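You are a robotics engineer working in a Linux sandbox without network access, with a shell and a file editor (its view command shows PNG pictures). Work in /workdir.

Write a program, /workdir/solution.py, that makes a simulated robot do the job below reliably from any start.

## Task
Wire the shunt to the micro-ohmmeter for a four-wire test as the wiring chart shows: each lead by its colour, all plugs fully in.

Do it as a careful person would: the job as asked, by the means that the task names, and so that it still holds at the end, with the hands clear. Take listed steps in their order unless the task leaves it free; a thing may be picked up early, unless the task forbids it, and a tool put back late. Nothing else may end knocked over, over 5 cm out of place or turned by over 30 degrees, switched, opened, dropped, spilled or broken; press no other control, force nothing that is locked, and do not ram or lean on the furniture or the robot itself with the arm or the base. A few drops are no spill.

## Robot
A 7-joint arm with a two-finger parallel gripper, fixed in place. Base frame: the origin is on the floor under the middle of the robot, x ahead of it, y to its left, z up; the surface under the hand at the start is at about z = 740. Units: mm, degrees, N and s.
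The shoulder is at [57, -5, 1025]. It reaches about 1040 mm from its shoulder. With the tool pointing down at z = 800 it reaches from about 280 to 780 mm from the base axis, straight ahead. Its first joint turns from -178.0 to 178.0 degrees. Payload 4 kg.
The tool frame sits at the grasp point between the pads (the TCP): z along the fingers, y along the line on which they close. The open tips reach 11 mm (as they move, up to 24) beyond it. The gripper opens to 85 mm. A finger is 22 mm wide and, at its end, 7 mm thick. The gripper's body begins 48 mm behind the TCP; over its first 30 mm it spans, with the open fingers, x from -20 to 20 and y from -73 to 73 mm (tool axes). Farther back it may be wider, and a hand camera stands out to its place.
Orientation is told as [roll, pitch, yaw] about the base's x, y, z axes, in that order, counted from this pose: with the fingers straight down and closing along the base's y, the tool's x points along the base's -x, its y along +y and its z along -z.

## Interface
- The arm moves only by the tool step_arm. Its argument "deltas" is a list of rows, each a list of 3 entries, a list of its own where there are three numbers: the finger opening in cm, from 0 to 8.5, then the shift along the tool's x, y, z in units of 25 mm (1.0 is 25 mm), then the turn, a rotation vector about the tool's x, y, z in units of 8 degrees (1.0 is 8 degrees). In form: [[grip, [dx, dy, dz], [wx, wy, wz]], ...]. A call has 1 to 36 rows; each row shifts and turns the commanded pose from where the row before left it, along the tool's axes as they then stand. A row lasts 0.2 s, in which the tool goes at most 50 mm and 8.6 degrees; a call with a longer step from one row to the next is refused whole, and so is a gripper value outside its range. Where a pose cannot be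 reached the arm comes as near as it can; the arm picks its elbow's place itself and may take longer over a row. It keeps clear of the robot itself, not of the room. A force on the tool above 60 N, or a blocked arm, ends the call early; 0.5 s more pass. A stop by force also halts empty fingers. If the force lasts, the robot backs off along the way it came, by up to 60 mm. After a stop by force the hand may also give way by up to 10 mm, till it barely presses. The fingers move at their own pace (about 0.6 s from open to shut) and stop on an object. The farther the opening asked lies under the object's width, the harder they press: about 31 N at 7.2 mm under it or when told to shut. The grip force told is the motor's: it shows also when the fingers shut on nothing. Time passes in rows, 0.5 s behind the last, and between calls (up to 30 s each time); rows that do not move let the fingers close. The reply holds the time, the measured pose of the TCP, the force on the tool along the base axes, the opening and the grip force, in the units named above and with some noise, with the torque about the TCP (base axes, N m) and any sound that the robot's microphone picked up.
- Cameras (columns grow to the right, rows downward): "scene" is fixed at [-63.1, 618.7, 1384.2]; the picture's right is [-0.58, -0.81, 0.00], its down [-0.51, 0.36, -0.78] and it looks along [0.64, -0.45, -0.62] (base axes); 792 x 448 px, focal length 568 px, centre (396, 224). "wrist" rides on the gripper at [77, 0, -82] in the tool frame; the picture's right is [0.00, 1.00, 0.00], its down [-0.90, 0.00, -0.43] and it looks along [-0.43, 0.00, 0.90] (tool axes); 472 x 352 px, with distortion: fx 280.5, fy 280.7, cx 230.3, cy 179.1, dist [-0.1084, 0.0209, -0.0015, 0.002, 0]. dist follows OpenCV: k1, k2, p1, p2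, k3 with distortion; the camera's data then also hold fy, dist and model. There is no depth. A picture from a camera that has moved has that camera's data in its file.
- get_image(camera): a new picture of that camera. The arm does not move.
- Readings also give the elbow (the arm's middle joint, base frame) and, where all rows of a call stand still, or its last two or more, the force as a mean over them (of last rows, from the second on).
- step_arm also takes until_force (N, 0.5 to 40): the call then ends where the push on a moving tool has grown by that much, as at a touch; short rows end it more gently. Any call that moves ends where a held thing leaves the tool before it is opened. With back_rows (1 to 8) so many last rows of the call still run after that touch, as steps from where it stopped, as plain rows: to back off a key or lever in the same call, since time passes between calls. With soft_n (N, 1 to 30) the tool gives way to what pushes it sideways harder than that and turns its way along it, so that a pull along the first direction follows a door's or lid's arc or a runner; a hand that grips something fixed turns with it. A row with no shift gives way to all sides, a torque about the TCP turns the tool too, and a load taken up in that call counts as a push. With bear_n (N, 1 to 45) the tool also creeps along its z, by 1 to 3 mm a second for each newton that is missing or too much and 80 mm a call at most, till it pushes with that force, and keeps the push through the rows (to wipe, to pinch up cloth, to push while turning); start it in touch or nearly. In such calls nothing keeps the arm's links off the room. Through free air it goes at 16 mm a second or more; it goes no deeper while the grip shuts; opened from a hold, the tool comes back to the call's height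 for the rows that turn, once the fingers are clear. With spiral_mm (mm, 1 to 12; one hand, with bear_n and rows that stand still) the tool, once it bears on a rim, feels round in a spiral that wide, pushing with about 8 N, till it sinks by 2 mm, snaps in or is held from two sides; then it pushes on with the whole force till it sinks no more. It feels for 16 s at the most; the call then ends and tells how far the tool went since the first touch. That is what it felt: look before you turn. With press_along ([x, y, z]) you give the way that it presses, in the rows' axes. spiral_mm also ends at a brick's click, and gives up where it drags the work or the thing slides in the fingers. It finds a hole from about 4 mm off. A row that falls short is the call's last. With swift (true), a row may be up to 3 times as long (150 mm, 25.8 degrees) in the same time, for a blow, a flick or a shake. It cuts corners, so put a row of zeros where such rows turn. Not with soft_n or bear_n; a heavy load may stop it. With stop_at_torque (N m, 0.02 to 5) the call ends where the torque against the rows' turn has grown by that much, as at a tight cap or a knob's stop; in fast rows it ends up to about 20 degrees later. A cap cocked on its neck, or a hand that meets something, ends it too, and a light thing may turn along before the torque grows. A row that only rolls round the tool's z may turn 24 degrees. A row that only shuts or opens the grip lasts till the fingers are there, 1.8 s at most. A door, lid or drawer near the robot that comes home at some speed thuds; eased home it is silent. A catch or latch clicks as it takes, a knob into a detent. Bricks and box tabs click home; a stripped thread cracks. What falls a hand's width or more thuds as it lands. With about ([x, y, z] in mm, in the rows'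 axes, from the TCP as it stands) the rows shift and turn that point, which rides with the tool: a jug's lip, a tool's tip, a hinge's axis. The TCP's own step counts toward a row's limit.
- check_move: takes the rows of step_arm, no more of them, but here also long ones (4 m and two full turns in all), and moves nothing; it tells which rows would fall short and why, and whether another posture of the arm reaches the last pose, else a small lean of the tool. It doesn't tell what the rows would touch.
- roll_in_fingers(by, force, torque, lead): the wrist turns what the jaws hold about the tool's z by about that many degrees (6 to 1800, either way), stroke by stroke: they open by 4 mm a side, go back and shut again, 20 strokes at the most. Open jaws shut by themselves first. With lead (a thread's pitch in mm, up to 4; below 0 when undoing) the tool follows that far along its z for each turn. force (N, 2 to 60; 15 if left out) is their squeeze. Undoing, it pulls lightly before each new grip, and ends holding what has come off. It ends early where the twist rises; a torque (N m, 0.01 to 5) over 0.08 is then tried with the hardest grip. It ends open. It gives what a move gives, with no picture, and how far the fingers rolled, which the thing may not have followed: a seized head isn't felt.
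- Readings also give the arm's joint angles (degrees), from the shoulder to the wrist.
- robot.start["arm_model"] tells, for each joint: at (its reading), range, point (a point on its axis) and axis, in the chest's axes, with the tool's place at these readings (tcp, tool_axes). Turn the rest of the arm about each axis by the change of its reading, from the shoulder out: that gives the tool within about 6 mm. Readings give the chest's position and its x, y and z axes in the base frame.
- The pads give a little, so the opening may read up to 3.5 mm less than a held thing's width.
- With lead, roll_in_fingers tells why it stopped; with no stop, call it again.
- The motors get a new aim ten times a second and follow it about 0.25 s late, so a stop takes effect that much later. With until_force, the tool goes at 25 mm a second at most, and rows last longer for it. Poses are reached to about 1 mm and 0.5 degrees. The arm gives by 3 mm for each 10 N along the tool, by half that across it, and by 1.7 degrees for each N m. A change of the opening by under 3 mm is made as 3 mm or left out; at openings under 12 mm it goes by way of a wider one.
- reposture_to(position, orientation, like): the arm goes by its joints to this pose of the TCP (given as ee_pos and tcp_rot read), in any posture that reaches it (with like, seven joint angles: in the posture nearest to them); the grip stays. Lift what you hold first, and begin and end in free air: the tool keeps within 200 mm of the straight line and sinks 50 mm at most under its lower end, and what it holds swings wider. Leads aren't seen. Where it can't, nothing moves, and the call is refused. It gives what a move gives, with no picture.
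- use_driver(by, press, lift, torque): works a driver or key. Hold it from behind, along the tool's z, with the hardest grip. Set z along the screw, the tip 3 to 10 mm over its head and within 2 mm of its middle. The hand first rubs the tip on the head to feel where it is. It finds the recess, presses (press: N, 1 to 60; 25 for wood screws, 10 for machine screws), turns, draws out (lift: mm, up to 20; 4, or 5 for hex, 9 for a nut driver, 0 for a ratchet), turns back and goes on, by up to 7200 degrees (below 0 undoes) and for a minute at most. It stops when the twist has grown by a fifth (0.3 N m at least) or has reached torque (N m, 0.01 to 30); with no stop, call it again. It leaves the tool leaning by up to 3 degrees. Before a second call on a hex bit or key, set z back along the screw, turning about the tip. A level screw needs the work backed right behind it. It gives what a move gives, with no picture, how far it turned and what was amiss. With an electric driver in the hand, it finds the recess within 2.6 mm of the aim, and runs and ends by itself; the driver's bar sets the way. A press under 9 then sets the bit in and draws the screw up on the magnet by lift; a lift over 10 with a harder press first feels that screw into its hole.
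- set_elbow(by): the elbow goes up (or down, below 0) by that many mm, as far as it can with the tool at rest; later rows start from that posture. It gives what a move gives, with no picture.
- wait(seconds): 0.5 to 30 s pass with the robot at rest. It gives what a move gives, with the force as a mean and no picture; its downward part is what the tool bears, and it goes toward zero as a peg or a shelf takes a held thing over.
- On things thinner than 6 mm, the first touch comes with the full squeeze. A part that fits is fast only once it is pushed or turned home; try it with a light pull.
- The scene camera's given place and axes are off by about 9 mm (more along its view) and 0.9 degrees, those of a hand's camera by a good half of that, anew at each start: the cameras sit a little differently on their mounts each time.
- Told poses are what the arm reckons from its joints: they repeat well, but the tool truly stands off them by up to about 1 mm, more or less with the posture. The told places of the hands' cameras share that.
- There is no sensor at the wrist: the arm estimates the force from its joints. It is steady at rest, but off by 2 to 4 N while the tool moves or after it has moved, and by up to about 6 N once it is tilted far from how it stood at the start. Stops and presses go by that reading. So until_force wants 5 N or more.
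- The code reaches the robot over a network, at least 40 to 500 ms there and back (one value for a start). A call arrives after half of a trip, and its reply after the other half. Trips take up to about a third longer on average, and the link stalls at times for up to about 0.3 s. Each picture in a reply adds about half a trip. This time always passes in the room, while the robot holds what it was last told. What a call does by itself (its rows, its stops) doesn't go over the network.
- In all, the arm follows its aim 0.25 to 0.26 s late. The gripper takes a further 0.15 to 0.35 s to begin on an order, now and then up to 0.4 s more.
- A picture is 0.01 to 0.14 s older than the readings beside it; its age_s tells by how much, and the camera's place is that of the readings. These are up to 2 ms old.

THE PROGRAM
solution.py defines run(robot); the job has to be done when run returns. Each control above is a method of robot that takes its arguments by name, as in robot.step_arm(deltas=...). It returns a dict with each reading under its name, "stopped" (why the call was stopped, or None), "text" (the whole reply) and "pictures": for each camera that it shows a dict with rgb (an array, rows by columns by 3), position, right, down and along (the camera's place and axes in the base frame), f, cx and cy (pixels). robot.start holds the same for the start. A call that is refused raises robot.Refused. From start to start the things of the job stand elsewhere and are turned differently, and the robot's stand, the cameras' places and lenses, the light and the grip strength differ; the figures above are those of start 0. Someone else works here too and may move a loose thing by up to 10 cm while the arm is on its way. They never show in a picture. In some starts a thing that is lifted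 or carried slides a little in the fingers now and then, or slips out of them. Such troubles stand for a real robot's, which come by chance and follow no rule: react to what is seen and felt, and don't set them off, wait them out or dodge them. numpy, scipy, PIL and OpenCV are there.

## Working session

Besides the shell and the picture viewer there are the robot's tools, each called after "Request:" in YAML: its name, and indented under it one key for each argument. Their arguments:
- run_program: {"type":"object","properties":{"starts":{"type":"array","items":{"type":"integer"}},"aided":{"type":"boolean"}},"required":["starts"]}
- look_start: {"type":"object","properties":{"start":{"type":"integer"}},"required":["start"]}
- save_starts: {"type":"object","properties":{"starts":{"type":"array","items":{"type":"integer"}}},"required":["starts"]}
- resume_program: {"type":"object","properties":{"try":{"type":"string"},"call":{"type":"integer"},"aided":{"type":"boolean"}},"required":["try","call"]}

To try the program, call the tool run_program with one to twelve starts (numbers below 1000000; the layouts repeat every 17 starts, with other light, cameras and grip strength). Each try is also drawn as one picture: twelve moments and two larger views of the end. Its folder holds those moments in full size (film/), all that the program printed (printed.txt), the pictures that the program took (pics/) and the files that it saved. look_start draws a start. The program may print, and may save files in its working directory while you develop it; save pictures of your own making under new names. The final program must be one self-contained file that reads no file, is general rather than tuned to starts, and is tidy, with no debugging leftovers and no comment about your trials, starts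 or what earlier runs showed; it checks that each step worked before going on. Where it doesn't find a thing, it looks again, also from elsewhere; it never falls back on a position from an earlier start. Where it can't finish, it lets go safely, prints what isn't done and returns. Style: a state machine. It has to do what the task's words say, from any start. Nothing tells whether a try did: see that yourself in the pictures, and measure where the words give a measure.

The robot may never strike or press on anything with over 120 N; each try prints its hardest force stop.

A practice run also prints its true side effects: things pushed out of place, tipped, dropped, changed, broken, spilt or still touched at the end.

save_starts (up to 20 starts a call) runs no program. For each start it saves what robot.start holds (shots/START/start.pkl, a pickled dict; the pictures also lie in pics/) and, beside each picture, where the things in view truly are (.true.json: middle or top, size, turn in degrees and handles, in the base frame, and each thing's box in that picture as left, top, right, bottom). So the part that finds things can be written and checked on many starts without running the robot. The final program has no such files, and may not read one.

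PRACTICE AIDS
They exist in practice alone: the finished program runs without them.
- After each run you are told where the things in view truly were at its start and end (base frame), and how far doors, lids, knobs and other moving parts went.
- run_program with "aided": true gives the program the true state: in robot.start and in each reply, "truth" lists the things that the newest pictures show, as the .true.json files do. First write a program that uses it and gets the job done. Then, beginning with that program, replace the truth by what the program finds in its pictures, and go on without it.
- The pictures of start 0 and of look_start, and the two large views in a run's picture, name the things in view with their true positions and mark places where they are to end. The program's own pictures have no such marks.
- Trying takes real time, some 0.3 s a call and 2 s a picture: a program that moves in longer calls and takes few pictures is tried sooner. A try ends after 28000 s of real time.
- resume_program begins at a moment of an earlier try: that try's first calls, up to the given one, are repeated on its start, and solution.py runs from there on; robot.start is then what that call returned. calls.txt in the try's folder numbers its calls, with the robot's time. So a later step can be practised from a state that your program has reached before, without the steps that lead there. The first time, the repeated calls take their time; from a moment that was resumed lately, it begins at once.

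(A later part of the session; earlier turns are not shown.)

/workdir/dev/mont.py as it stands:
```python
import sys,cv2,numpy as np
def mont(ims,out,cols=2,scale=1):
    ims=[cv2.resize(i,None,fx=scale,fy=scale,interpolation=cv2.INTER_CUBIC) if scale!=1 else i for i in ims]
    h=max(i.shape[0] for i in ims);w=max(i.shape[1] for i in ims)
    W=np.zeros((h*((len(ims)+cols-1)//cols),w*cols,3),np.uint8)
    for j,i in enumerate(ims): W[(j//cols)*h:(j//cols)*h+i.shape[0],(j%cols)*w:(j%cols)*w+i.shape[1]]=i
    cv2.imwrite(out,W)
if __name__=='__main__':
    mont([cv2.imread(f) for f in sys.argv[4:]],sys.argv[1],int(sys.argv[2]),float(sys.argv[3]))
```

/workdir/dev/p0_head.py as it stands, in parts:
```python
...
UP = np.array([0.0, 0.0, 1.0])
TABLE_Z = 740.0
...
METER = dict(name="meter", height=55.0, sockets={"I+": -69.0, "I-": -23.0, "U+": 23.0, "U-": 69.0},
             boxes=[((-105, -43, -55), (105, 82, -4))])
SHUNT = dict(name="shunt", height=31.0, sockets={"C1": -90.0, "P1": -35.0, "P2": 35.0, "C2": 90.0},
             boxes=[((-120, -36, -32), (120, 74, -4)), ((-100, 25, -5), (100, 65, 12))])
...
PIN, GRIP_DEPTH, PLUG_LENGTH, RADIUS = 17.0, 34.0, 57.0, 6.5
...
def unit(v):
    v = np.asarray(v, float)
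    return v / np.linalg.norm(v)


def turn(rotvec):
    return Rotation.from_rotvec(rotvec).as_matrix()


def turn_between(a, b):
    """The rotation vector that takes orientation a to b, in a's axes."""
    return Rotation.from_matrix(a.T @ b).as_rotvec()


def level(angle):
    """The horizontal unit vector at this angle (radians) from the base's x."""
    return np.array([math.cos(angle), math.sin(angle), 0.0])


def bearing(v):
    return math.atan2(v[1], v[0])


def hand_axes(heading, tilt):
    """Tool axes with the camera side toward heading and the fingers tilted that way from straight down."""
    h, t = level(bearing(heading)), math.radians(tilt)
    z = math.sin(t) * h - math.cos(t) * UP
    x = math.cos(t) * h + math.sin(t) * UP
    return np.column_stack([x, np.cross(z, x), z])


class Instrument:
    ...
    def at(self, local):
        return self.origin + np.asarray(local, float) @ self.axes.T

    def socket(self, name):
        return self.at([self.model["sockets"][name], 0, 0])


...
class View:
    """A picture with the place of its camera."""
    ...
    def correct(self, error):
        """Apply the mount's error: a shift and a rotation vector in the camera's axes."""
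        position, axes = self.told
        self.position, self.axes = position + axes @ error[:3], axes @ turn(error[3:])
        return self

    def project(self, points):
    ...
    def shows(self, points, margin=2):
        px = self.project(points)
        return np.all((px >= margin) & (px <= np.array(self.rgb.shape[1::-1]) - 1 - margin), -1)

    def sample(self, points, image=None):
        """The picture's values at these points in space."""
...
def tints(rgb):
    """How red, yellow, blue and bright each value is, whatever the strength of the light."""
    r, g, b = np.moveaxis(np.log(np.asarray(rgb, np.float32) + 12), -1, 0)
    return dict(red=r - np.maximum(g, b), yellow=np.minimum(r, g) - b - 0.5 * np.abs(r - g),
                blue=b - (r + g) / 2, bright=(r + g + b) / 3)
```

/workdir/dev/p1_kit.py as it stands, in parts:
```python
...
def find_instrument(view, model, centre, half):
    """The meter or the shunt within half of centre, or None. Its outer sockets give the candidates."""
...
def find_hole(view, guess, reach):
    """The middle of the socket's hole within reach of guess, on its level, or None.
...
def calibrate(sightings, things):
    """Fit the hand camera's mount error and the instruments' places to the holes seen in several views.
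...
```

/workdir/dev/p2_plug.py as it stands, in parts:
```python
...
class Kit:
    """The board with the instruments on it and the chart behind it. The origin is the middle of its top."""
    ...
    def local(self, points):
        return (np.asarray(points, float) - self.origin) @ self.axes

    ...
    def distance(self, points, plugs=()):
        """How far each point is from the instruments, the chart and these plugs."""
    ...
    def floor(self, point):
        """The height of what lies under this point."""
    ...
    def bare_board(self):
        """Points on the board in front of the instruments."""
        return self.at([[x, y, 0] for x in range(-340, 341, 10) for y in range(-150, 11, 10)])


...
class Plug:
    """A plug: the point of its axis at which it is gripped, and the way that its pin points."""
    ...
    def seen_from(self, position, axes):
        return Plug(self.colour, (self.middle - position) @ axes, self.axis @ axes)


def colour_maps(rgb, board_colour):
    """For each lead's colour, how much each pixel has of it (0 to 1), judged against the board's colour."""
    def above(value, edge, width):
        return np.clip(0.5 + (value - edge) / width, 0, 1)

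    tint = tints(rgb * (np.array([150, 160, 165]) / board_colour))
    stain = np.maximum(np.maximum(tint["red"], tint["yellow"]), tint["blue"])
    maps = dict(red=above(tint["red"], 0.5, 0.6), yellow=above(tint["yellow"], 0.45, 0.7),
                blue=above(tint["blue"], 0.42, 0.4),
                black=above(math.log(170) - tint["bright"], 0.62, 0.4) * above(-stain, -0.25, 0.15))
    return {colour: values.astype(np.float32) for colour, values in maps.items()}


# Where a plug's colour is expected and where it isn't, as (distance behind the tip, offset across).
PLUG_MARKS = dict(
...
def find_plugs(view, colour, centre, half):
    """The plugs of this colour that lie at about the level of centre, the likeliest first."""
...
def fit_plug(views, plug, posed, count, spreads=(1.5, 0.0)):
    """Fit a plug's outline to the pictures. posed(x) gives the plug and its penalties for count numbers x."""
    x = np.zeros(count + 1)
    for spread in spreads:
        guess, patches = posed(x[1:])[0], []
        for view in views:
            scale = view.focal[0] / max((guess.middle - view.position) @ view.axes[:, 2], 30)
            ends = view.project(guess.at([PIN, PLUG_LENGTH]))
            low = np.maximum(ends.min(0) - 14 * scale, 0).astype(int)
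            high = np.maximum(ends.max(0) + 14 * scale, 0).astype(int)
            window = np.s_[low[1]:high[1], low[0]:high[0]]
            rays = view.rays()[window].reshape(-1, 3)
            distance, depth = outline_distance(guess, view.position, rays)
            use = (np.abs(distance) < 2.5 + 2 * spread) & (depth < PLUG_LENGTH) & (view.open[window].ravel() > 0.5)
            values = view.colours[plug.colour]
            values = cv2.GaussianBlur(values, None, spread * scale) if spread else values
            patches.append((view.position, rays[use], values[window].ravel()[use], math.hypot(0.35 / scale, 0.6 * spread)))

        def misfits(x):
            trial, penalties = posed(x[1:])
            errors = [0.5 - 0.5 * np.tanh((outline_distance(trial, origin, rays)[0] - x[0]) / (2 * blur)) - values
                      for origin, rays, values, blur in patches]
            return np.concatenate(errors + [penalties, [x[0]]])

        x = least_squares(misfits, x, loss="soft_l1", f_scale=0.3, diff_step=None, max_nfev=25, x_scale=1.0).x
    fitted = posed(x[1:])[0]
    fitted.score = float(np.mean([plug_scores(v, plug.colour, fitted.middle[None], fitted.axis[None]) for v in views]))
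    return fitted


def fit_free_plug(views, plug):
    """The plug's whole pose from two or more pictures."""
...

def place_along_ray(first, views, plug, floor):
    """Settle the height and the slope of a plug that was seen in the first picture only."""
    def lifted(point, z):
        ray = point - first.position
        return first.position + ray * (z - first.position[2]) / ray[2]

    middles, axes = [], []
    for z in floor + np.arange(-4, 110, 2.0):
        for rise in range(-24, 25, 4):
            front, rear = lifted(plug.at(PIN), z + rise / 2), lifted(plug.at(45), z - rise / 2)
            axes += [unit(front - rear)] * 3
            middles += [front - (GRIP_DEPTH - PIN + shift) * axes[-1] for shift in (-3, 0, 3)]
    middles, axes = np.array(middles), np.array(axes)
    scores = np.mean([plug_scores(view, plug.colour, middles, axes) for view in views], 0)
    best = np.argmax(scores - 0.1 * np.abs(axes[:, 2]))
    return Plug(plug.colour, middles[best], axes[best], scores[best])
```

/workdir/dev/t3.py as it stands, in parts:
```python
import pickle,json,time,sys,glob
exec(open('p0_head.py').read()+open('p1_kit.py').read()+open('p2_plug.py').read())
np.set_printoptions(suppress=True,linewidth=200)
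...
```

View /workdir/pics/a.png

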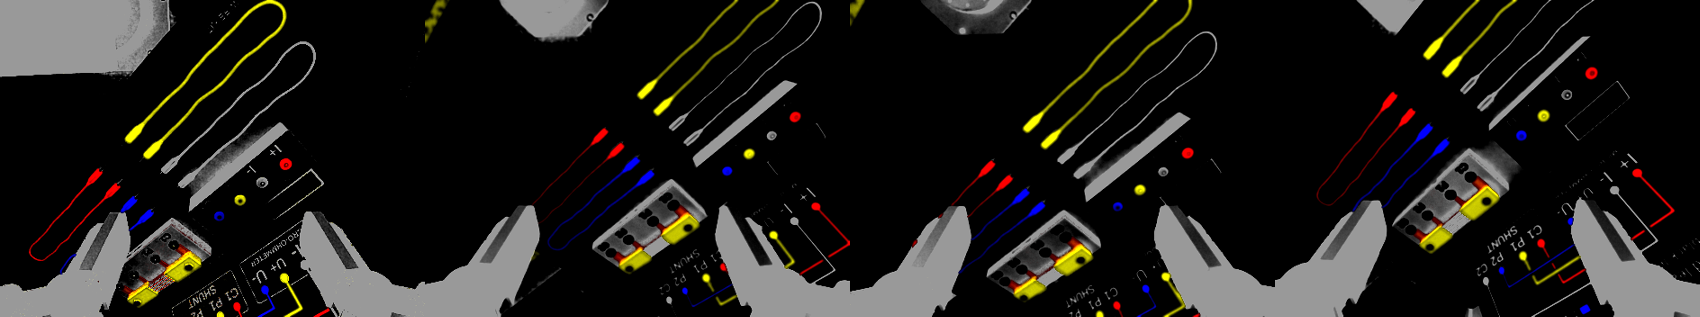

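```bash
cd /workdir/dev; python3 - <<'E'
s=open('p2_plug.py').read()
a=s.index('def colour_maps'); b=s.index("# Where a plug's colour")
s=s[:a]+'''def colour_maps(rgb, board_colour, scale):
    """For each lead's colour, how much each pixel has of it (0 to 1). scale is in pixels per mm.

    Colours are judged against the board's. Black is what is narrow, dark and without tint.
    """
    def above(value, edge, width):
        return np.clip(0.5 + (value - edge) / width, 0, 1)

    rgb = (rgb * (np.array([150, 160, 165]) / board_colour)).astype(np.float32)
    tint = tints(rgb)
    stain = cv2.blur(np.maximum(np.maximum(tint["red"], tint["yellow"]), tint["blue"]), (3, 3))
    light = rgb.mean(-1)
    disc = cv2.getStructuringElement(cv2.MORPH_ELLIPSE, (2 * int(11 * scale) + 1,) * 2)
    ground = np.minimum(cv2.morphologyEx(cv2.blur(light, (3, 3)), cv2.MORPH_CLOSE, disc), 160)
    dark = above((ground - light) / np.maximum(ground - 40, 30), 0.6, 0.5)
    maps = dict(red=above(tint["red"], 0.5, 0.6), yellow=above(tint["yellow"], 0.45, 0.7),
                blue=above(tint["blue"], 0.42, 0.4), black=dark * above(-stain, -0.3, 0.15))
    return {colour: values.astype(np.float32) for colour, values in maps.items()}


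'''+s[b:]
s=s.replace(", diff_step=None, max_nfev=25, x_scale=1.0)",", max_nfev=25)")
s=s.replace('''def place_along_ray''','''def fit_flat_plug(views, plug, z):
    """The pose of a plug that lies level with its axis at height z."""
    def posed(x):
        middle = [plug.middle[0] + x[0], plug.middle[1] + x[1], z]
        return Plug(plug.colour, middle, level(bearing(plug.axis) + x[2] / 20)), 0.03 * x

    return fit_plug(views, plug, posed, 3)


def place_along_ray''')
open('p2_plug.py','w').write(s)
E
cat > p3_hand.py <<'E'

# ---------------------------------------------------------------- the hand

FINGER_REACH, FINGER_HALF_WIDTH = 23.7, 11.0  # of nearly shut fingers, from the TCP


def hand_parts(opening):
    """The hand as frustums in the tool frame, each given by its eight corners."""
    def part(*ends):
        return np.array([[[[x, y, z] for x in xs] for y in ys] for z, xs, ys in ends], float)

    pad = opening / 2
    drop = math.sqrt(57 ** 2 - (pad - 5) ** 2) - 57
    tip, wide, link = FINGER_REACH + drop, (-FINGER_HALF_WIDTH, FINGER_HALF_WIDTH), (-14, 14)
    knuckle = max(63, pad + 32)
    finger = [part((tip, wide, (pad, pad + 7)), (tip - 12, wide, (pad, pad + 12))),
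              part((tip - 12, wide, (pad, pad + 12)), (tip - 38, wide, (pad, pad + 14))),
              part((tip - 38, link, (pad, pad + 16)), (tip - 48, link, (pad, pad + 32))),
              part((tip - 48, link, (pad, pad + 32)), (-66, link, (10, knuckle)))]
    body = [part((-48, (-20, 20), (-30, 30)), (-66, (-20, 20), (-40, 40))),
            part((-66, (-20, 20), (-knuckle, knuckle)), (-85, (-25, 25), (-knuckle, knuckle))),
            part((-85, (-38, 38), (-40, 40)), (-240, (-45, 45), (-45, 45))),
            part((-95, (-58, -38), (-22, 22)), (-135, (-58, -38), (-22, 22))),
            part((-145, (38, 80), (-48, 48)), (-180, (38, 80), (-48, 48)))]
    camera = np.array([[[[77 - 0.9 * down + 0.43 * back, y, -82 - 0.43 * down - 0.9 * back] for down in (-20, 20)]
                        for y in (-24, 24)] for back in (0, 25)])
    return finger + [p * [1, -1, 1] for p in finger] + body + [camera]


def hand_points(opening):
    """Points all over the hand's surface, in the tool frame."""
    points = []
    for corners in hand_parts(opening):
        counts = [int(np.linalg.norm(np.diff(corners, axis=i), axis=-1).max() / 7) + 2 for i in range(3)]
        a, b, c = (np.linspace([1, 0], [0, 1], n) for n in counts)
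        block = np.einsum("ai,bj,ck,ijkd->abcd", a, b, c, corners)
        skin = np.ones(counts, bool)
        skin[1:-1, 1:-1, 1:-1] = False
        points.append(block[skin])
    return np.concatenate(points)


def hide_fingers(view, pose, opening):
    """Mark the part of a hand camera's picture that the fingers cover."""
    for corners in hand_parts(opening)[:8]:
        pixels = view.project(pose[0] + corners.reshape(-1, 3) @ pose[1].T)
        cv2.fillConvexPoly(view.open, cv2.convexHull(np.round(pixels).astype(np.int32)), 0.0)
    view.open = cv2.erode(view.open, np.ones((3, 3)))


def grasp_pose(plug, tilt, roll=0.0, side=1, bite=5.6):
    """The hand's pose for taking a plug, with the fingers' lowest corner bite beyond its axis.

    The hand leans back by tilt along the plug, over the cord (side 1) or over the pin (side -1),
    and is rolled round the plug by roll.
    """
    ahead = side * plug.axis
    over = turn(ahead * math.radians(roll)) @ unit(UP - ahead[2] * ahead)
    sin, cos = math.sin(math.radians(tilt)), math.cos(math.radians(tilt))
    z, x = sin * ahead - cos * over, cos * ahead + sin * over
    axes = np.column_stack([x, np.cross(z, x), z])
    forward = min(bite * cos / max(sin, 1e-6), 2 * FINGER_HALF_WIDTH * cos)
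    corner = plug.middle - bite * over - (forward - bite * sin / cos) / 2 * ahead
    if side < 0 or tilt < 25:
        corner = corner + 3 * plug.axis
    return corner - axes @ [-FINGER_HALF_WIDTH, 0, FINGER_REACH], axes


# ---------------------------------------------------------------- the arm

RPY_ZERO = np.diag([-1.0, 1.0, -1.0])


class Trouble(Exception):
    """A step didn't work."""


class Arm:
    """Moves the hand by poses, each a (position, axes) pair."""

    def __init__(self, robot):
        self.robot = robot
        self.model = robot.start["arm_model"]
        self.chest = np.array(robot.start["chest position"], float)
        self.grip = min(85.0, robot.start["opening"])
        self.heard = ""
        self.read(robot.start)

    def read(self, reply):
        self.position = np.array(reply["ee_pos"], float)
        self.axes = Rotation.from_euler("xyz", reply["tcp_rot"], degrees=True).as_matrix() @ RPY_ZERO
        self.opening, self.joints = reply["opening"], np.array(reply["joint angles"], float)
        self.force, self.stopped = np.array(reply["wrist_force"], float), reply["stopped"]
        self.heard += " ".join(line for line in reply["text"].splitlines() if line.startswith("heard"))

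    @property
    def pose(self):
        return self.position, self.axes

    @staticmethod
    def swing(pose):
        """The camera side's heading, counted from straight away from the robot. The wrist can't pass 180."""
        angle = bearing(np.cross(pose[1][:, 1], -UP)) - bearing(pose[0])
        return (angle + math.pi) % (2 * math.pi) - math.pi

    def rows(self, poses, mm, degrees):
        """Rows from the present pose through the poses. The hand turns the way that the wrist can follow."""
        rows, last = [], self.pose
        for goal in poses:
            start = last
            yaw = self.swing(goal) - self.swing(start)
            yaw += (bearing(goal[0]) - bearing(start[0]) + math.pi) % (2 * math.pi) - math.pi
            lean = turn_between(turn(yaw * UP) @ start[1], goal[1])
            angle = math.degrees(np.linalg.norm(yaw * UP + goal[1] @ lean))
            count = max(1, math.ceil(np.linalg.norm(goal[0] - start[0]) / mm), math.ceil(angle / degrees))
            for share in np.arange(1, count + 1) / count:
                pose = start[0] + share * (goal[0] - start[0]), turn(share * yaw * UP) @ start[1] @ turn(share * lean)
                shift, twist = (pose[0] - last[0]) @ last[1], np.degrees(turn_between(last[1], pose[1]))
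                rows.append([self.grip / 10, (shift / 25).tolist(), (twist / 8).tolist()])
                last = pose
        return rows

    def rest_rows(self, count):
        return [[self.grip / 10, [0, 0, 0], [0, 0, 0]]] * count

    def follow(self, poses, mm=35, degrees=7.5, **options):
        """Go through the poses. False if the call was stopped on the way."""
        rows = self.rows(poses, mm, degrees) + ([] if options else self.rest_rows(1))
        for first in range(0, len(rows), 36):
            self.read(self.robot.step_arm(deltas=rows[first:first + 36], **options))
            if self.stopped:
                return False
        return True

    def go(self, *poses, **options):
        """Go through the poses and make sure of having arrived."""
        if not self.follow(poses, **options):
            raise Trouble("a move was stopped: " + self.stopped)
        if self.miss(poses[-1]) > 2.5:
            self.follow(poses[-1:], **options)
        if self.miss(poses[-1]) > 6:
            raise Trouble("the hand didn't get to its place")

    def miss(self, pose):
        """How far the hand is from a pose, a degree counting as a millimetre."""
        return np.linalg.norm(pose[0] - self.position) + math.degrees(np.linalg.norm(turn_between(self.axes, pose[1])))

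    def shifted(self, shift):
        return self.position + shift, self.axes

    def can_follow(self, poses):
        try:
            reply = self.robot.check_move(deltas=self.rows(poses, 400, 30))
        except self.robot.Refused:
            return False
        return "short" not in reply["text"]

    def set_grip(self, opening):
        self.grip = opening
        self.read(self.robot.step_arm(deltas=self.rest_rows(2)))

    def tool_pose(self, joints):
        """Forward kinematics."""
        model, axes, position = self.model, np.eye(3), self.chest
        spins = turn(np.array(model["axis"]) * np.radians(joints - model["at"])[:, None])
        for point, spin in zip(np.array(model["point"]), spins):
            position, axes = position + axes @ (point - spin @ point), axes @ spin
        return position + axes @ model["tcp"], axes @ np.array(model["tool_axes"]).T

    def straighten(self):
        """Bring the elbow back over the hand where it has wandered to a side. The hand must be in free air."""
        def misfits(joints):
            position, axes = self.tool_pose(joints)
            return np.concatenate([position - self.position, 200 * turn_between(axes, self.axes), [0.1 * joints[2]]])

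        seed = [math.degrees(bearing(self.position)), 30, 0, 90, 0, 60, -math.degrees(self.swing(self.pose))]
        like = least_squares(misfits, np.array(seed)).x
        if np.abs(like - self.joints).max() > 20:
            orientation = Rotation.from_matrix(self.axes @ RPY_ZERO).as_euler("xyz", degrees=True)
            try:
                self.read(self.robot.reposture_to(position=self.position.tolist(), orientation=orientation.tolist(),
                                                  like=like.tolist()))
            except self.robot.Refused:
                pass

E
cat > p4_job.py <<'E'

# ---------------------------------------------------------------- the job

# The wiring chart, in the order of working.
CHART = [("black", "I-"), ("black", "C2"), ("yellow", "U+"), ("yellow", "P1"),
         ("blue", "P2"), ("blue", "U-"), ("red", "C1"), ("red", "I+")]

CAMERA_IN_TOOL, CAMERA_LOOKS = np.array([77.0, 0.0, -82.0]), unit([-0.43, 0.0, 0.9])
LEAN = 45.0           # the hand's tilt on taking a plug; it tilts as far the other way to push it in
OPEN = 24.0           # the fingers' opening round a plug
TRAVEL_HEIGHT = 200.0  # over the board, clear of all leads


def camera_pose(target, distance, heading, tilt):
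    """The hand's pose in which its camera looks at target from that distance."""
    axes = hand_axes(heading, tilt)
    return target - axes @ (distance * CAMERA_LOOKS + CAMERA_IN_TOOL), axes


def raised(pose, by):
    return pose[0] + by * UP, pose[1]


class Job:
    """A state machine: each state is a method that does one step, checks it and names the next state."""

    def __init__(self, robot):
        self.robot, self.arm = robot, Arm(robot)
        self.mount_error = np.zeros(6)
        self.kit = None
        self.board_colour = None
        self.seated = {}
        self.lying = []
        self.colour = self.socket = self.plug = self.held = self.overview = None
        self.hand = hand_points(OPEN)

    # ---- looking

    def picture(self):
        view = View(self.robot.get_image(camera="wrist")["pictures"]["wrist"]).correct(self.mount_error)
        hide_fingers(view, self.arm.pose, self.arm.opening)
        if self.kit:
            points = self.kit.bare_board()
            points = points[view.shows(points) & (view.sample(points, view.open) > 0.5)]
            if len(points) > 100 and view.axes[2, 2] < -0.8:
                self.board_colour = np.percentile(view.sample(points), 60, axis=0)
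            if self.board_colour is not None:
                scale = view.focal[0] / max(view.position[2] - self.kit.z, 120)
                view.colours = colour_maps(view.rgb, self.board_colour, scale)
        return view

    def travel(self, pose):
        """Take the empty hand to a pose, over everything on the board."""
        height = (self.kit.z if self.kit else TABLE_Z) + TRAVEL_HEIGHT
        ends = [raised(p, max(0.0, height - p[0][2])) for p in (self.arm.pose, pose)]
        self.arm.go(*ends, pose)

    def look_down(self, target, height):
        """A picture straight down on target, the hand being on the robot's side of it."""
        self.arm.grip = 85
        self.travel(camera_pose(target, height, self.kit.back if self.kit else target, 25.5))
        return self.picture()

    # ---- states

    def find_kit(self):
        view = View(self.robot.start["pictures"]["scene"])
        centre = self.arm.position
        meter, shunt = (find_instrument(view, model, centre, 750) for model in (METER, SHUNT))
        guess = shunt.at([-140, -30, 0]) if shunt else meter.at([140, -30, 0])
        self.arm.go(raised(self.arm.pose, 20))
        view = self.look_down(guess, 380)
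        self.arm.straighten()
        self.kit = Kit(*[find_instrument(view, model, guess, 400) for model in (METER, SHUNT)])
        return "survey"

    def survey(self):
        kit, sightings = self.kit, []
        right, back = kit.right, kit.back
        meter, shunt = (thing.origin for thing in kit.things)
        between = (meter + shunt) / 2
        shots = [(meter, 170, back, 25), (meter + 30 * right, 190, right, -10), (between, 220, right - back / 2, -15),
                 (shunt, 200, right + back, 10), (shunt, 190, back, 40), (shunt - 20 * right, 200, -right, -10),
                 (between, 220, -right - back / 2, -15)]
        things = kit.things
        for shot in shots:
            self.arm.go(camera_pose(*shot))
            view = self.picture()
            for index, thing in enumerate(things):
                for name in thing.model["sockets"]:
                    hole = find_hole(view, thing.socket(name), 12)
                    if hole is not None:
                        sightings.append((view, index, name, view.project(hole)))
            self.mount_error, things, misfits = calibrate(sightings, things)
        self.kit = Kit(*things)
        note("survey", len(sightings), np.median(misfits), misfits.max(), self.mount_error[:3], self.kit.origin)
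        return "choose"

    def choose(self):
        todo = [(colour, socket) for colour, socket in CHART if socket not in self.seated]
        if not todo:
            return "finish"
        self.colour, self.socket = todo[0]
        return "find_plug"

    def find_plug(self):
        kit = self.kit
        self.look_down(kit.at([0, -85, 0]), 380)
        self.arm.straighten()
        view = self.overview = self.picture()
        self.lying = []
        for colour in view.colours:
            plugs = [p for p in find_plugs(view, colour, kit.at([0, -60, RADIUS]), 400) if p.score > 0.55
                     and kit.distance(np.linspace(p.middle, view.position, 60), self.seated.values()).min() > 2]
            self.lying += plugs[:2 - sum(p.colour == colour for p in self.seated.values())]
        note("lying", [(p.colour, kit.local(p.middle)[:2], p.score) for p in self.lying])
        mine = [p for p in self.lying if p.colour == self.colour]
        if not mine:
            raise Trouble("no %s plug in view" % self.colour)
        self.plug = max(mine, key=lambda p: min(self.room(grasp_pose(p, LEAN), p), 3) + 0.01 * kit.local(p.middle)[1])
        return "measure_plug"

    def room(self, pose, plug=None):
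        """How far the hand, at this pose, stays from everything but that plug."""
        others = [p for p in self.lying + list(self.seated.values()) if p is not plug]
        return self.kit.distance(pose[0] + self.hand @ pose[1].T, others).min()

    def measure_plug(self):
        rough = self.plug
        aside = np.cross(UP, rough.axis)
        self.views = [self.look_down(rough.middle - 25 * self.kit.back + side * 60 * aside, 260) for side in (-1, 1)]
        plug = self.settle(place_along_ray(self.overview, self.views, rough, self.kit.z))
        self.lying = [plug if p is rough else p for p in self.lying]
        self.plug = plug
        return "plan"

    def settle(self, plug):
        """Fit the plug to the close pictures; one that is nearly level on what is under it lies flat."""
        plug = fit_free_plug(self.views, plug)
        rest = self.kit.floor(plug.middle) + RADIUS
        self.flat = abs(plug.middle[2] - rest) < 1.8 and abs(plug.axis[2]) < 0.1
        note("free fit", plug.at(28.5), plug.axis @ self.kit.axes, plug.score, self.flat)
        return fit_flat_plug(self.views, plug, rest) if self.flat else plug

    def over_socket(self, held, heading, height):
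        """The hand's pose that puts the held plug upright with its tip that high over the socket."""
        axes = hand_axes(heading, -math.degrees(math.atan2(held.axis[0], held.axis[2])))
        return self.kit.socket(self.socket) + height * UP - axes @ held.at(0), axes

    def carry_path(self, start, held, heading):
        over = self.over_socket(held, heading, 45)
        lifted = raised(start, 50)
        before = over[0] - 70 * self.kit.back, over[1]
        return [lifted, before, over]

    def plan(self):
        kit, plug = self.kit, self.plug
        self.grasp = grasp_pose(plug, LEAN)
        note("room", self.room(self.grasp, plug), math.degrees(self.arm.swing(self.grasp)))
        if self.room(self.grasp, plug) > 2:
            held = plug.seen_from(*self.grasp)
            side = -1 if self.arm.swing(self.grasp) > 0 else 1
            for angle in side * np.radians([45, 35, 55, 25, 65, -45, -35, -55]):
                heading = math.sin(angle) * kit.right - math.cos(angle) * kit.back
                seated = self.over_socket(held, heading, -PIN)
                if self.room(seated, plug) > 3 and self.arm.can_follow(
                        [raised(self.grasp, 150), self.grasp, *self.carry_path(self.grasp, held, heading), seated]):
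                    self.heading, self.after_grasp = heading, "carry"
                    return "take"
        return "plan_shift"

    def plan_shift(self):
        """The plug can't be taken as it must be held: plan to lay it elsewhere first."""
        kit, plug = self.kit, self.plug
        ways = [(tilt, roll, side) for roll in (0, 8, -8, 14, -14) for tilt in (45, 30, 0) for side in (1, -1)]
        grasps = [(way, grasp_pose(plug, *way, bite=5.6 - 0.25 * abs(way[1]))) for way in ways]
        grasps = [(way, pose) for way, pose in grasps if self.room(pose, plug) > 2]
        places = [Plug(plug.colour, kit.at([x, y, RADIUS]), level(bearing(side * kit.right) + angle))
                  for x in range(-160, 161, 10) for y in range(-130, -9, 10) for side in (1, -1)
                  for angle in np.radians([-15, 0, 15, 30, -30])]
        places.sort(key=lambda p: np.linalg.norm(p.at(PLUG_LENGTH + 60) - plug.at(PLUG_LENGTH + 60))
                    + np.linalg.norm(p.middle - plug.middle))
        clutter = sum(values for colour, values in self.overview.colours.items() if colour != plug.colour)
        for place in places[:400]:
            aside = np.cross(UP, place.axis)
            area = place.at(np.arange(0, 60, 2))[:, None] + np.arange(-22, 23, 2)[:, None] * aside
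            if self.overview.sample(area, clutter).mean() > 0.02 or self.room(grasp_pose(place, LEAN), plug) < 6:
                continue
            for way, pose in grasps:
                there = grasp_pose(place, *way, bite=5.6 - 0.25 * abs(way[1]))
                if self.room(there, plug) > 3 and self.arm.can_follow([raised(pose, 150), pose, raised(there, 20)]):
                    self.grasp, self.way, self.place, self.after_grasp = pose, way, there, "shift"
                    note("shift", way, kit.local(place.middle), place.axis @ kit.axes)
                    return "take"
        raise Trouble("no way to take the %s plug" % plug.colour)

    def take(self):
        arm = self.arm
        arm.grip = OPEN
        self.travel(raised(self.grasp, 35))
        view = self.picture()
        self.views.append(view)
        plug = self.settle(self.plug)
        way = (LEAN, 0, 1) if self.after_grasp == "carry" else self.way
        grasp = grasp_pose(plug, *way, bite=5.6 - 0.25 * abs(way[1]))
        arm.go(raised(grasp, 12), mm=12)
        arm.follow([raised(grasp, -6 if self.flat else 0)], mm=1.5, until_force=6)
        note("touch", arm.position - grasp[0], bool(arm.stopped))
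        if arm.stopped:
            arm.follow([arm.shifted(0.9 * UP)])
        arm.set_grip(0)
        held = plug.seen_from(*arm.pose)
        self.held = Plug(plug.colour, held.middle * [1, 0, 1], held.axis * [1, 0, 1])
        note("held", arm.opening, self.held.at(0), self.held.axis)
        self.picture()
        if not 10 < arm.opening < 15:
            raise Trouble("the fingers didn't close on the plug")
        return self.after_grasp

    def shift(self):
        arm = self.arm
        arm.go(raised(arm.pose, 18), raised(self.place, 18), raised(self.place, 4), mm=12)
        arm.follow([raised(self.place, -3)], mm=1.5, until_force=6)
        arm.follow([arm.shifted(0.9 * UP)])
        arm.set_grip(OPEN)
        arm.go(raised(arm.pose, 40), mm=15)
        return "find_plug"

    def carry(self):
        arm = self.arm
        arm.go(*self.carry_path(arm.pose, self.held, self.heading), mm=20, degrees=6)
        self.picture()
        return "insert"

    def tip_height(self):
        return (self.arm.position + self.arm.axes @ self.held.at(0) - self.kit.socket(self.socket))[2]

    def insert(self):
        arm = self.arm
        near = self.over_socket(self.held, self.heading, 6)
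        arm.go(near, mm=15)
        arm.go(near)
        self.picture()
        arm.heard = ""
        arm.follow([self.over_socket(self.held, self.heading, -16)], mm=1.5, until_force=6)
        note("entry", self.tip_height(), arm.force, arm.heard)
        if self.tip_height() > -3:
            self.picture()
            arm.read(self.robot.step_arm(deltas=arm.rest_rows(10), bear_n=35, spiral_mm=5,
                                         press_along=(-UP @ arm.axes).tolist()))
            note("spiral", self.tip_height(), arm.stopped, arm.heard)
        else:
            arm.follow([arm.shifted(-45 * UP)], mm=2, until_force=36)
            note("push", self.tip_height(), arm.force, bool(arm.stopped), arm.heard)
        self.picture()
        if "snap" not in arm.heard:
            raise Trouble("no snap")
        self.seated[self.socket] = Plug(self.colour, self.kit.socket(self.socket) + (GRIP_DEPTH - PIN) * UP, -UP)
        return "release"

    def release(self):
        arm = self.arm
        arm.set_grip(OPEN)
        self.picture()
        arm.go(arm.shifted(-45 * arm.axes[:, 2]), mm=10)
        self.robot.get_image(camera="scene")
        return "choose"

    def finish(self):
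        self.look_down(self.kit.at([0, -20, 0]), 380)
        return None


def run(robot):
    job, state = Job(robot), "find_kit"
    while state:
        note("==", state, job.colour, job.socket)
        state = getattr(job, state)()
E
cat > dbg.py <<'E'

# ---- development shim
import pickle, traceback
np.set_printoptions(suppress=True, precision=2, linewidth=250)
_LOG=[]; _CUR={'state':'','job':None}
def _f(a):
    if isinstance(a,(float,np.floating)): return round(float(a),2)
    if isinstance(a,np.ndarray): return np.round(a.astype(float),2).tolist()
    if isinstance(a,(list,tuple)): return [_f(x) for x in a]
    return a
def note(*a):
    if a[0]=='==': _CUR['state']=' '.join(str(x) for x in a[1:4])
    print(*[_f(x) for x in a], '@%d'%_CUR.get('n',0) if a[0]=='==' else '')
class _Spy:
    def __init__(s,robot): s._r=robot; s.start=robot.start; s.Refused=robot.Refused; s.last=robot.start
    def __getattr__(s,name):
        fn=getattr(s._r,name)
        def call(**k):
            _CUR['n']=_CUR.get('n',0)+1
            r=fn(**k)
            if name=='check_move':
                if _CUR.setdefault('cm',0)<3 or 'short' in r['text']: print('   check:',r['text'][:260].replace('\n',' '))
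                _CUR['cm']+=1
            elif name=='get_image':
                cam=k['camera']; job=_CUR['job']
                e=dict(tag=_CUR['state'],cam=cam,pic=r['pictures'][cam],truth=r.get('truth'),last={a:b for a,b in s.last.items() if a not in('pictures','truth')},n=_CUR['n'])
                if job is not None:
                    e['err']=job.mount_error.copy(); e['things']=job.kit and [(t.origin,t.yaw) for t in job.kit.things]; e['board']=job.board_colour
                    e['held']=job.held and (job.held.middle,job.held.axis); e['plug']=job.plug and (job.plug.middle,job.plug.axis)
                _LOG.append(e)
                if r.get('truth') and job is not None and job.held is not None and s.last['opening']<16 and cam=='wrist':
                    p,R=job.arm.pose; T=[t for t in r['truth'] if t['name']==job.colour+' banana plug']
                    if T:
                        t=min(T,key=lambda t:np.linalg.norm(t['centre']-p)); print('   pic',len(_LOG)-1,'true-believed',_f((t['centre']-p)@R-job.held.at(28.5)),'tilt',t['tilt'])
            else:
                s.last=r
                x=[l for l in r['text'].split('chest axes')[-1].split('\n')[1:] if 'as much as was asked' not in l]
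                if x: print('   ',name,x)
                J=np.array(r['joint angles'])
                if r['elbow'][2]<1120 or np.abs(J[[4,6]]).max()>173: print('    posture',np.round(J).astype(int).tolist(),r['elbow'])
            return r
        return call
_init=Job.__init__
def _init2(self,robot): _init(self,robot); _CUR['job']=self
Job.__init__=_init2
_run=run
def run(robot):
    try: _run(_Spy(robot))
    except Exception: print(traceback.format_exc()[-900:])
    finally: pickle.dump(_LOG,open('log.pkl','wb'))
E
cat > mk.sh <<'E'
cd /workdir/dev; cat p0_head.py p1_kit.py p2_plug.py p3_hand.py p4_job.py dbg.py > ../solution.py; python3 -m py_compile ../solution.py
E
sh mk.sh
```

```text
(no output)
```

Request:
run_program:
  starts: [3]
  aided: true

```text
start 3: the program ran to its end; ended at 783 s after 470 calls; force stops 0; side effects: none; picture: runs/007_start3/film.png
truly, at the start (base frame, mm): red test lead middle [584.0, 89.0, 750.0]; red banana plug middle [456.0, 194.0, 754.0], turned 44.0 degrees; red banana plug middle [485.0, 222.0, 754.0], turned -137.0 degrees; black test lead middle [345.0, 456.0, 750.0]; black banana plug middle [443.0, 324.0, 754.0], turned -137.0 degrees; black banana plug middle [472.0, 351.0, 754.0], turned 44.0 degrees; yellow test lead middle [287.0, 402.0, 750.0]; yellow banana plug middle [385.0, 269.0, 754.0], turned -142.0 degrees; yellow banana plug middle [414.0, 296.0, 754.0], turned -137.0 degrees; blue test lead middle [642.0, 144.0, 750.0]; blue banana plug middle [514.0, 249.0, 754.0], turned -137.0 degrees; blue banana plug middle [543.0, 277.0, 754.0], turned -137.0 degrees; micro-ohmmeter middle [482.0, 476.0, 775.0], turned -46.0 degrees; shunt kit board middle [511.0, 317.0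, 744.0], turned -46.0 degrees; mounted shunt middle [675.0, 273.0, 770.0], turned -46.0 degrees
truly, at the end (base frame, mm): red test lead middle [487.0, 353.0, 821.0]; red banana plug middle [418.0, 510.0, 815.0], turned 60.0 degrees; red banana plug middle [599.0, 325.0, 791.0], turned 2.0 degrees; black test lead middle [566.0, 354.0, 818.0]; black banana plug middle [450.0, 477.0, 816.0], turned -91.0 degrees; black banana plug middle [723.0, 194.0, 791.0], turned -84.0 degrees; yellow test lead middle [502.0, 376.0, 815.0]; yellow banana plug middle [637.0, 285.0, 791.0], turned -155.0 degrees; yellow banana plug middle [482.0, 444.0, 815.0], turned -93.0 degrees; blue test lead middle [601.0, 287.0, 808.0]; blue banana plug middle [685.0, 234.0, 791.0], turned 6.0 degrees; blue banana plug middle [513.0, 410.0, 815.0], turned 24.0 degrees; shunt kit board middle [512.0, 318.0, 744.0], turned -46.0 degrees; micro-ohmmeter middle [482.0, 476.0, 775.0], turned -46.0 degrees; mounted shunt middle [675.0, 273.0, 770.0], turned -47.0 degrees; wiring chart middle [732.0, 485.0, 873.0], turned -45.0 degrees
.84] tilt 0
== release blue P2 @381
== choose blue P2 @385
== find_plug blue U- @385
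lying [['red', [57.36, -124.71], 1.0], ['red', [58.35, -84.36], 1.0], ['blue', [59.56, -4.76], 0.99]] 
== measure_plug blue U- @389
free fit [543.82, 276.33, 754.02] [-1.0, 0.0, -0.02] 1.0 True 
== plan blue U- @393
room 3.67 107.99 
== take blue U- @394
free fit [543.86, 276.42, 753.79] [-1.0, 0.0, -0.02] 1.0 True 
touch [1.24, -0.69, -0.87] True 
held 12.8 [18.0, 0.0, 44.14] [0.71, 0.0, 0.71] 
   pic 135 true-believed [-0.07, -0.34, -0.44] tilt 90
== carry blue U- @401
   pic 136 true-believed [-0.83, -0.1, -0.22] tilt 1
== insert blue U- @403
   pic 137 true-believed [-1.29, -0.03, -0.04] tilt 1
entry -11.61 [-3.5, -0.3, 7.5]  
    step_arm ['heard: snap']
push -21.25 [-4.3, -2.3, 5.7] True heard: snap 
   pic 138 true-believed [-2.77, -0.34, -4.36] tilt 0
== release blue U- @409
== choose blue U- @413
== find_plug red C1 @413
lying [['red', [57.36, -124.71], 1.0], ['red', [58.35, -84.36], 1.0]] 
== measure_plug red C1 @416
free fit [485.38, 221.93, 753.41] [-1.0, 0.0, -0.02] 1.0 True 
== plan red C1 @420
room 9.33 110.26 
== take red C1 @421
free fit [485.09, 222.46, 753.26] [-1.0, 0.0, -0.01] 1.0 True 
touch [0.15, -0.07, -1.07] True 
held 12.8 [17.13, -0.0, 43.7] [0.71, -0.0, 0.71] 
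   pic 146 true-believed [-0.4, 0.04, -0.77] tilt 90
== carry red C1 @428
   pic 147 true-believed [-0.81, 0.12, -0.12] tilt 1
== insert red C1 @430
   pic 148 true-believed [-0.76, -0.24, -0.58] tilt 0
entry -5.76 [-3.3, 1.1, 2.2]  
    step_arm ['heard: snap']
push -21.86 [-2.4, -0.1, 3.2] True heard: snap 
   pic 149 true-believed [-3.43, 0.08, -3.82] tilt 0
== release red C1 @436
== choose red C1 @440
== find_plug red I+ @440
lying [['red', [58.18, -133.77], 0.99]] 
== measure_plug red I+ @444
free fit [447.68, 186.62, 753.49] [-0.96, -0.28, -0.02] 1.0 True 
== plan red I+ @448
room 91.85 128.59 
== take red I+ @449
free fit [447.72, 186.87, 752.86] [-0.96, -0.28, -0.03] 1.0 True 
touch [1.24, 0.22, -1.17] True 
held 12.8 [18.31, 0.0, 43.64] [0.71, 0.0, 0.7] 
   pic 157 true-believed [-0.57, -0.05, 0.48] tilt 90
== carry red I+ @456
   pic 158 true-believed [-1.09, -0.37, -0.06] tilt 1
== insert red I+ @458
   pic 159 true-believed [-0.53, -0.72, 0.09] tilt 1
entry -6.28 [-2.2, 0.2, 2.6]  
    step_arm ['heard: snap']
push -21.85 [-1.0, -0.9, 3.3] True heard: snap 
   pic 160 true-believed [-3.23, -0.49, -3.23] tilt 0
== release red I+ @464
== choose red I+ @468
== finish red I+ @468
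```

```bash
cd /workdir/dev; grep -v "^==\|free fit\|^lying\|heard: snap'\]" ../runs/007_start3/printed.txt | head -75 | cut -c1-210; python3 - <<'E'
import pickle,cv2
from mont import mont
L=pickle.load(open('../runs/007_start3/log.pkl','rb'))
ims=[]
for i,l in enumerate(L):
    if (l['tag'].startswith('find_plug') and not L[i+1]['tag'].startswith('find_plug')) or l['tag'].startswith('finish'):
        im=l['pic']['rgb'][20:270,:,::-1].copy(); cv2.putText(im,f"{i} {l['tag']}",(3,14),0,.5,(255,0,255),1); ims.append(im)
print(len(ims)); mont(ims[-16:],'../pics/a.png',4,.9)
E
```

```text
survey 30 0.19 0.45 [7.07, -1.23, -5.49] [510.76, 318.38, 748.24] 
room 9.01 -83.69 
   check: every row is in reach
touch [-0.23, 0.35, -0.77] True 
held 12.8 [17.38, -0.0, 43.74] [0.71, -0.0, 0.71] 
   pic 13 true-believed [0.35, -0.04, 1.4] tilt 90
   pic 14 true-believed [1.1, 0.48, 1.33] tilt 1
   pic 15 true-believed [0.64, -0.34, 1.7] tilt 1
entry -2.81 [-1.6, 0.6, 3.0]  
   pic 16 true-believed [1.11, -0.22, 1.0] tilt 1
    step_arm ['heard: snap', 'stopped in row 10: it sank and bears again, or is held from two sides; the commanded pose is now the measured one']
spiral -19.66 stopped in row 10: it sank and bears again, or is held from two sides; the commanded pose is now the measured one heard: snap 
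   pic 17 true-believed [-2.55, -0.25, -4.1] tilt 1
room -17.53 -85.86 
   check: every row is in reach
shift [0, 14, 1] [-60.0, -30.0, 6.5] [0.97, 0.26, 0.0] 
touch [0.41, 0.09, 2.08] True 
held 12.8 [30.47, 0.0, 24.51] [1.0, -0.0, 0.0] 
   pic 25 true-believed [1.6, 0.14, -2.28] tilt 90
room -0.24 -81.48 
   check: every row is in reach
shift [30, 0, 1] [-60.0, -30.0, 6.5] [0.97, 0.26, 0.0] 
touch [0.18, 0.18, -0.86] True 
held 13.3 [24.53, -0.0, 37.21] [0.87, -0.0, 0.5] 
   pic 31 true-believed [1.45, 0.04, 0.54] tilt 90
room -0.09 -81.12 
shift [30, 0, 1] [-60.0, -30.0, 6.5] [0.97, 0.26, 0.0] 
touch [-0.07, 0.44, 0.93] False 
held 12.8 [24.06, 0.0, 38.85] [0.86, 0.0, 0.5] 
   pic 37 true-believed [2.2, 0.37, -0.76] tilt 90
room 0.62 -81.35 
shift [30, 0, 1] [-60.0, -30.0, 6.5] [0.97, 0.26, 0.0] 
touch [0.36, -0.08, -0.96] True 
held 12.8 [23.84, 0.0, 37.86] [0.87, 0.0, 0.5] 
   pic 43 true-believed [1.3, 0.48, 1.6] tilt 90
room 1.23 -80.99 
shift [30, 0, 1] [-60.0, -30.0, 6.5] [0.97, 0.26, 0.0] 
touch [-0.23, 0.97, -0.96] True 
held 12.8 [24.19, 0.0, 37.95] [0.86, -0.0, 0.5] 
   pic 49 true-believed [1.4, 0.27, 0.52] tilt 90
room 0.69 -81.82 
shift [30, 0, 1] [-60.0, -30.0, 6.5] [0.97, 0.26, 0.0] 
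touch [-0.55, 0.5, 0.66] False 
held 13.3 [24.45, -0.0, 38.77] [0.87, -0.0, 0.5] 
   pic 55 true-believed [1.88, 0.35, -0.65] tilt 90
room -0.07 -81.38 
shift [30, 0, 1] [-60.0, -30.0, 6.5] [0.97, 0.26, 0.0] 
touch [0.34, -0.29, 1.08] True 
held 12.8 [22.5, 0.0, 39.32] [0.86, -0.0, 0.5] 
   pic 61 true-believed [2.38, 0.06, -2.03] tilt 90
room 1.59 -80.74 
shift [30, 0, 1] [-60.0, -30.0, 6.5] [0.97, 0.26, 0.0] 
touch [-0.46, 0.75, -0.96] True 
held 12.8 [24.32, 0.0, 38.25] [0.87, 0.0, 0.5] 
   pic 67 true-believed [1.19, 0.57, 1.54] tilt 90
room 1.22 -80.95 
shift [30, 0, 1] [-60.0, -30.0, 6.5] [0.97, 0.26, 0.0] 
touch [0.49, 0.8, -0.86] True 
held 12.8 [23.63, 0.0, 37.53] [0.87, -0.0, 0.5] 
   pic 73 true-believed [0.78, 0.31, 1.3] tilt 90
room 1.69 -79.43 
shift [30, 0, 1] [-60.0, -30.0, 6.5] [0.97, 0.26, 0.0] 
touch [0.13, 0.13, -0.96] True 
held 13.3 [24.25, 0.0, 37.62] [0.87, 0.0, 0.5] 
   pic 79 true-believed [1.41, 0.25, 0.5] tilt 90
room 1.01 -80.04 
shift [30, 0, 1] [-60.0, -30.0, 6.5] [0.97, 0.26, 0.0] 
touch [0.4, 1.08, -0.96] True 
held 12.8 [23.99, 0.0, 37.95] [0.86, -0.0, 0.5] 
   pic 85 true-believed [1.32, -0.08, 1.62] tilt 90
room 2.26 -80.21 
touch [-0.49, 0.62, -0.87] True 
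held 12.8 [17.54, 0.0, 44.45] [0.71, 0.0, 0.7] 
   pic 91 true-believed [0.67, 0.51, 1.7] tilt 90
   pic 92 true-believed [1.09, 0.05, 0.99] tilt 1
20
```

View /workdir/pics/a.png

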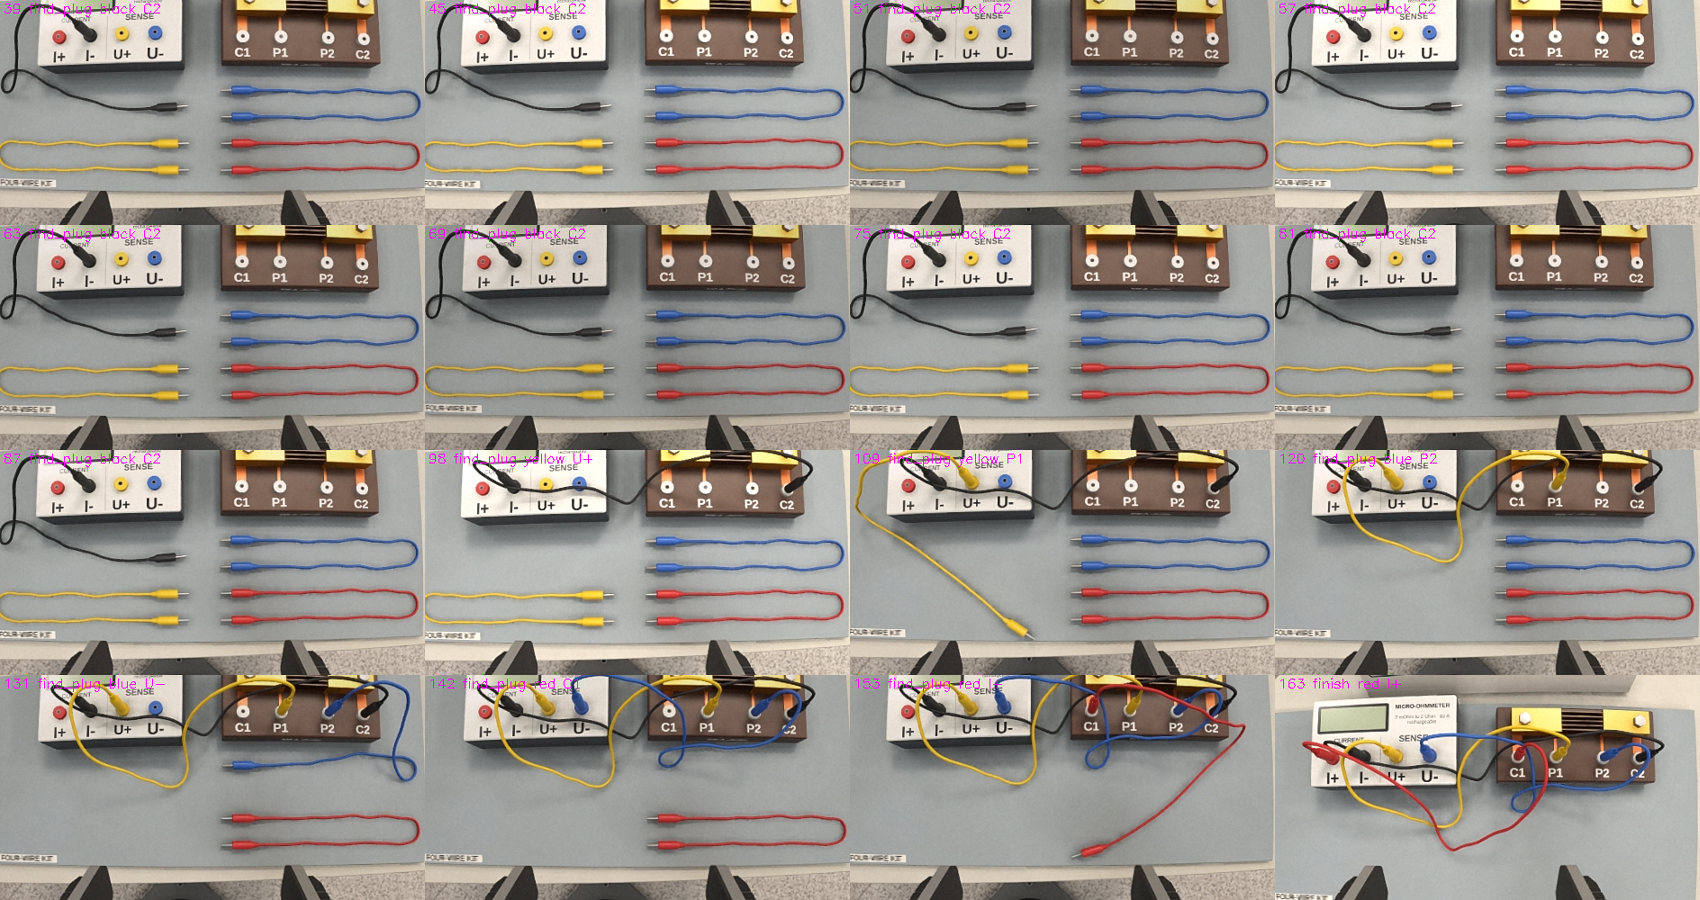

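```bash
cd /workdir/dev; python3 - <<'E'
s=open('p4_job.py').read()
s=s.replace("+ 0.01 * kit.local(p.middle)[1])","- 0.01 * kit.local(p.middle)[1])")
s=s.replace("for angle in np.radians([-15, 0, 15, 30, -30])]","for angle in np.radians([0])]")
s=s.replace("self.room(grasp_pose(place, LEAN), plug) < 6","self.room(grasp_pose(place, LEAN), plug) < 8")
s=s.replace("def run(robot):\n    job, state = Job(robot), \"find_kit\"\n    while state:","def run(robot):\n    job, state = Job(robot), \"find_kit\"\n    for _ in range(130):\n        if not state:\n            break")
open('p4_job.py','w').write(s)
s=open('dbg.py').read()
s=s.replace("_LOG=[];","import builtins\n_OUT=open('trace.txt','w')\ndef print(*a):\n    builtins.print(*a,file=_OUT); _OUT.flush()\n_LOG=[];")
s=s.replace("except Exception: print(traceback.format_exc()[-900:])","except Exception: print(traceback.format_exc()[-900:]); builtins.print(_CUR['state'],traceback.format_exc()[-200:])")
open('dbg.py','w').write(s)
E
sh mk.sh
cat > jumps.py <<'E'
import pickle,sys,glob,numpy as np
for d in sys.argv[1:]:
  for f in sorted(glob.glob(f'/workdir/runs/{d}*/log.pkl')):
    L=pickle.load(open(f,'rb')); print(f.split('/')[-2],len(L)); last={}
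    for i,l in enumerate(L):
        for t in l['truth'] or []:
            if 'plug' in t['name']: continue
            c=np.array(t['centre']); k=t['name']
            own=l['tag'].split()[1] in k and l['tag'].split()[0] in('carry','insert','release','find_plug','take','finish')
            if k in last and np.linalg.norm(c-last[k][0])>(2.5 if 'lead' not in k else 8) and not own: print('   ',i,l['tag'],'t',l['last']['time_s'],k,c-last[k][0],t.get('yaw'),'since',last[k][1])
            last[k]=c,i
E
```

```text
(no output)
```

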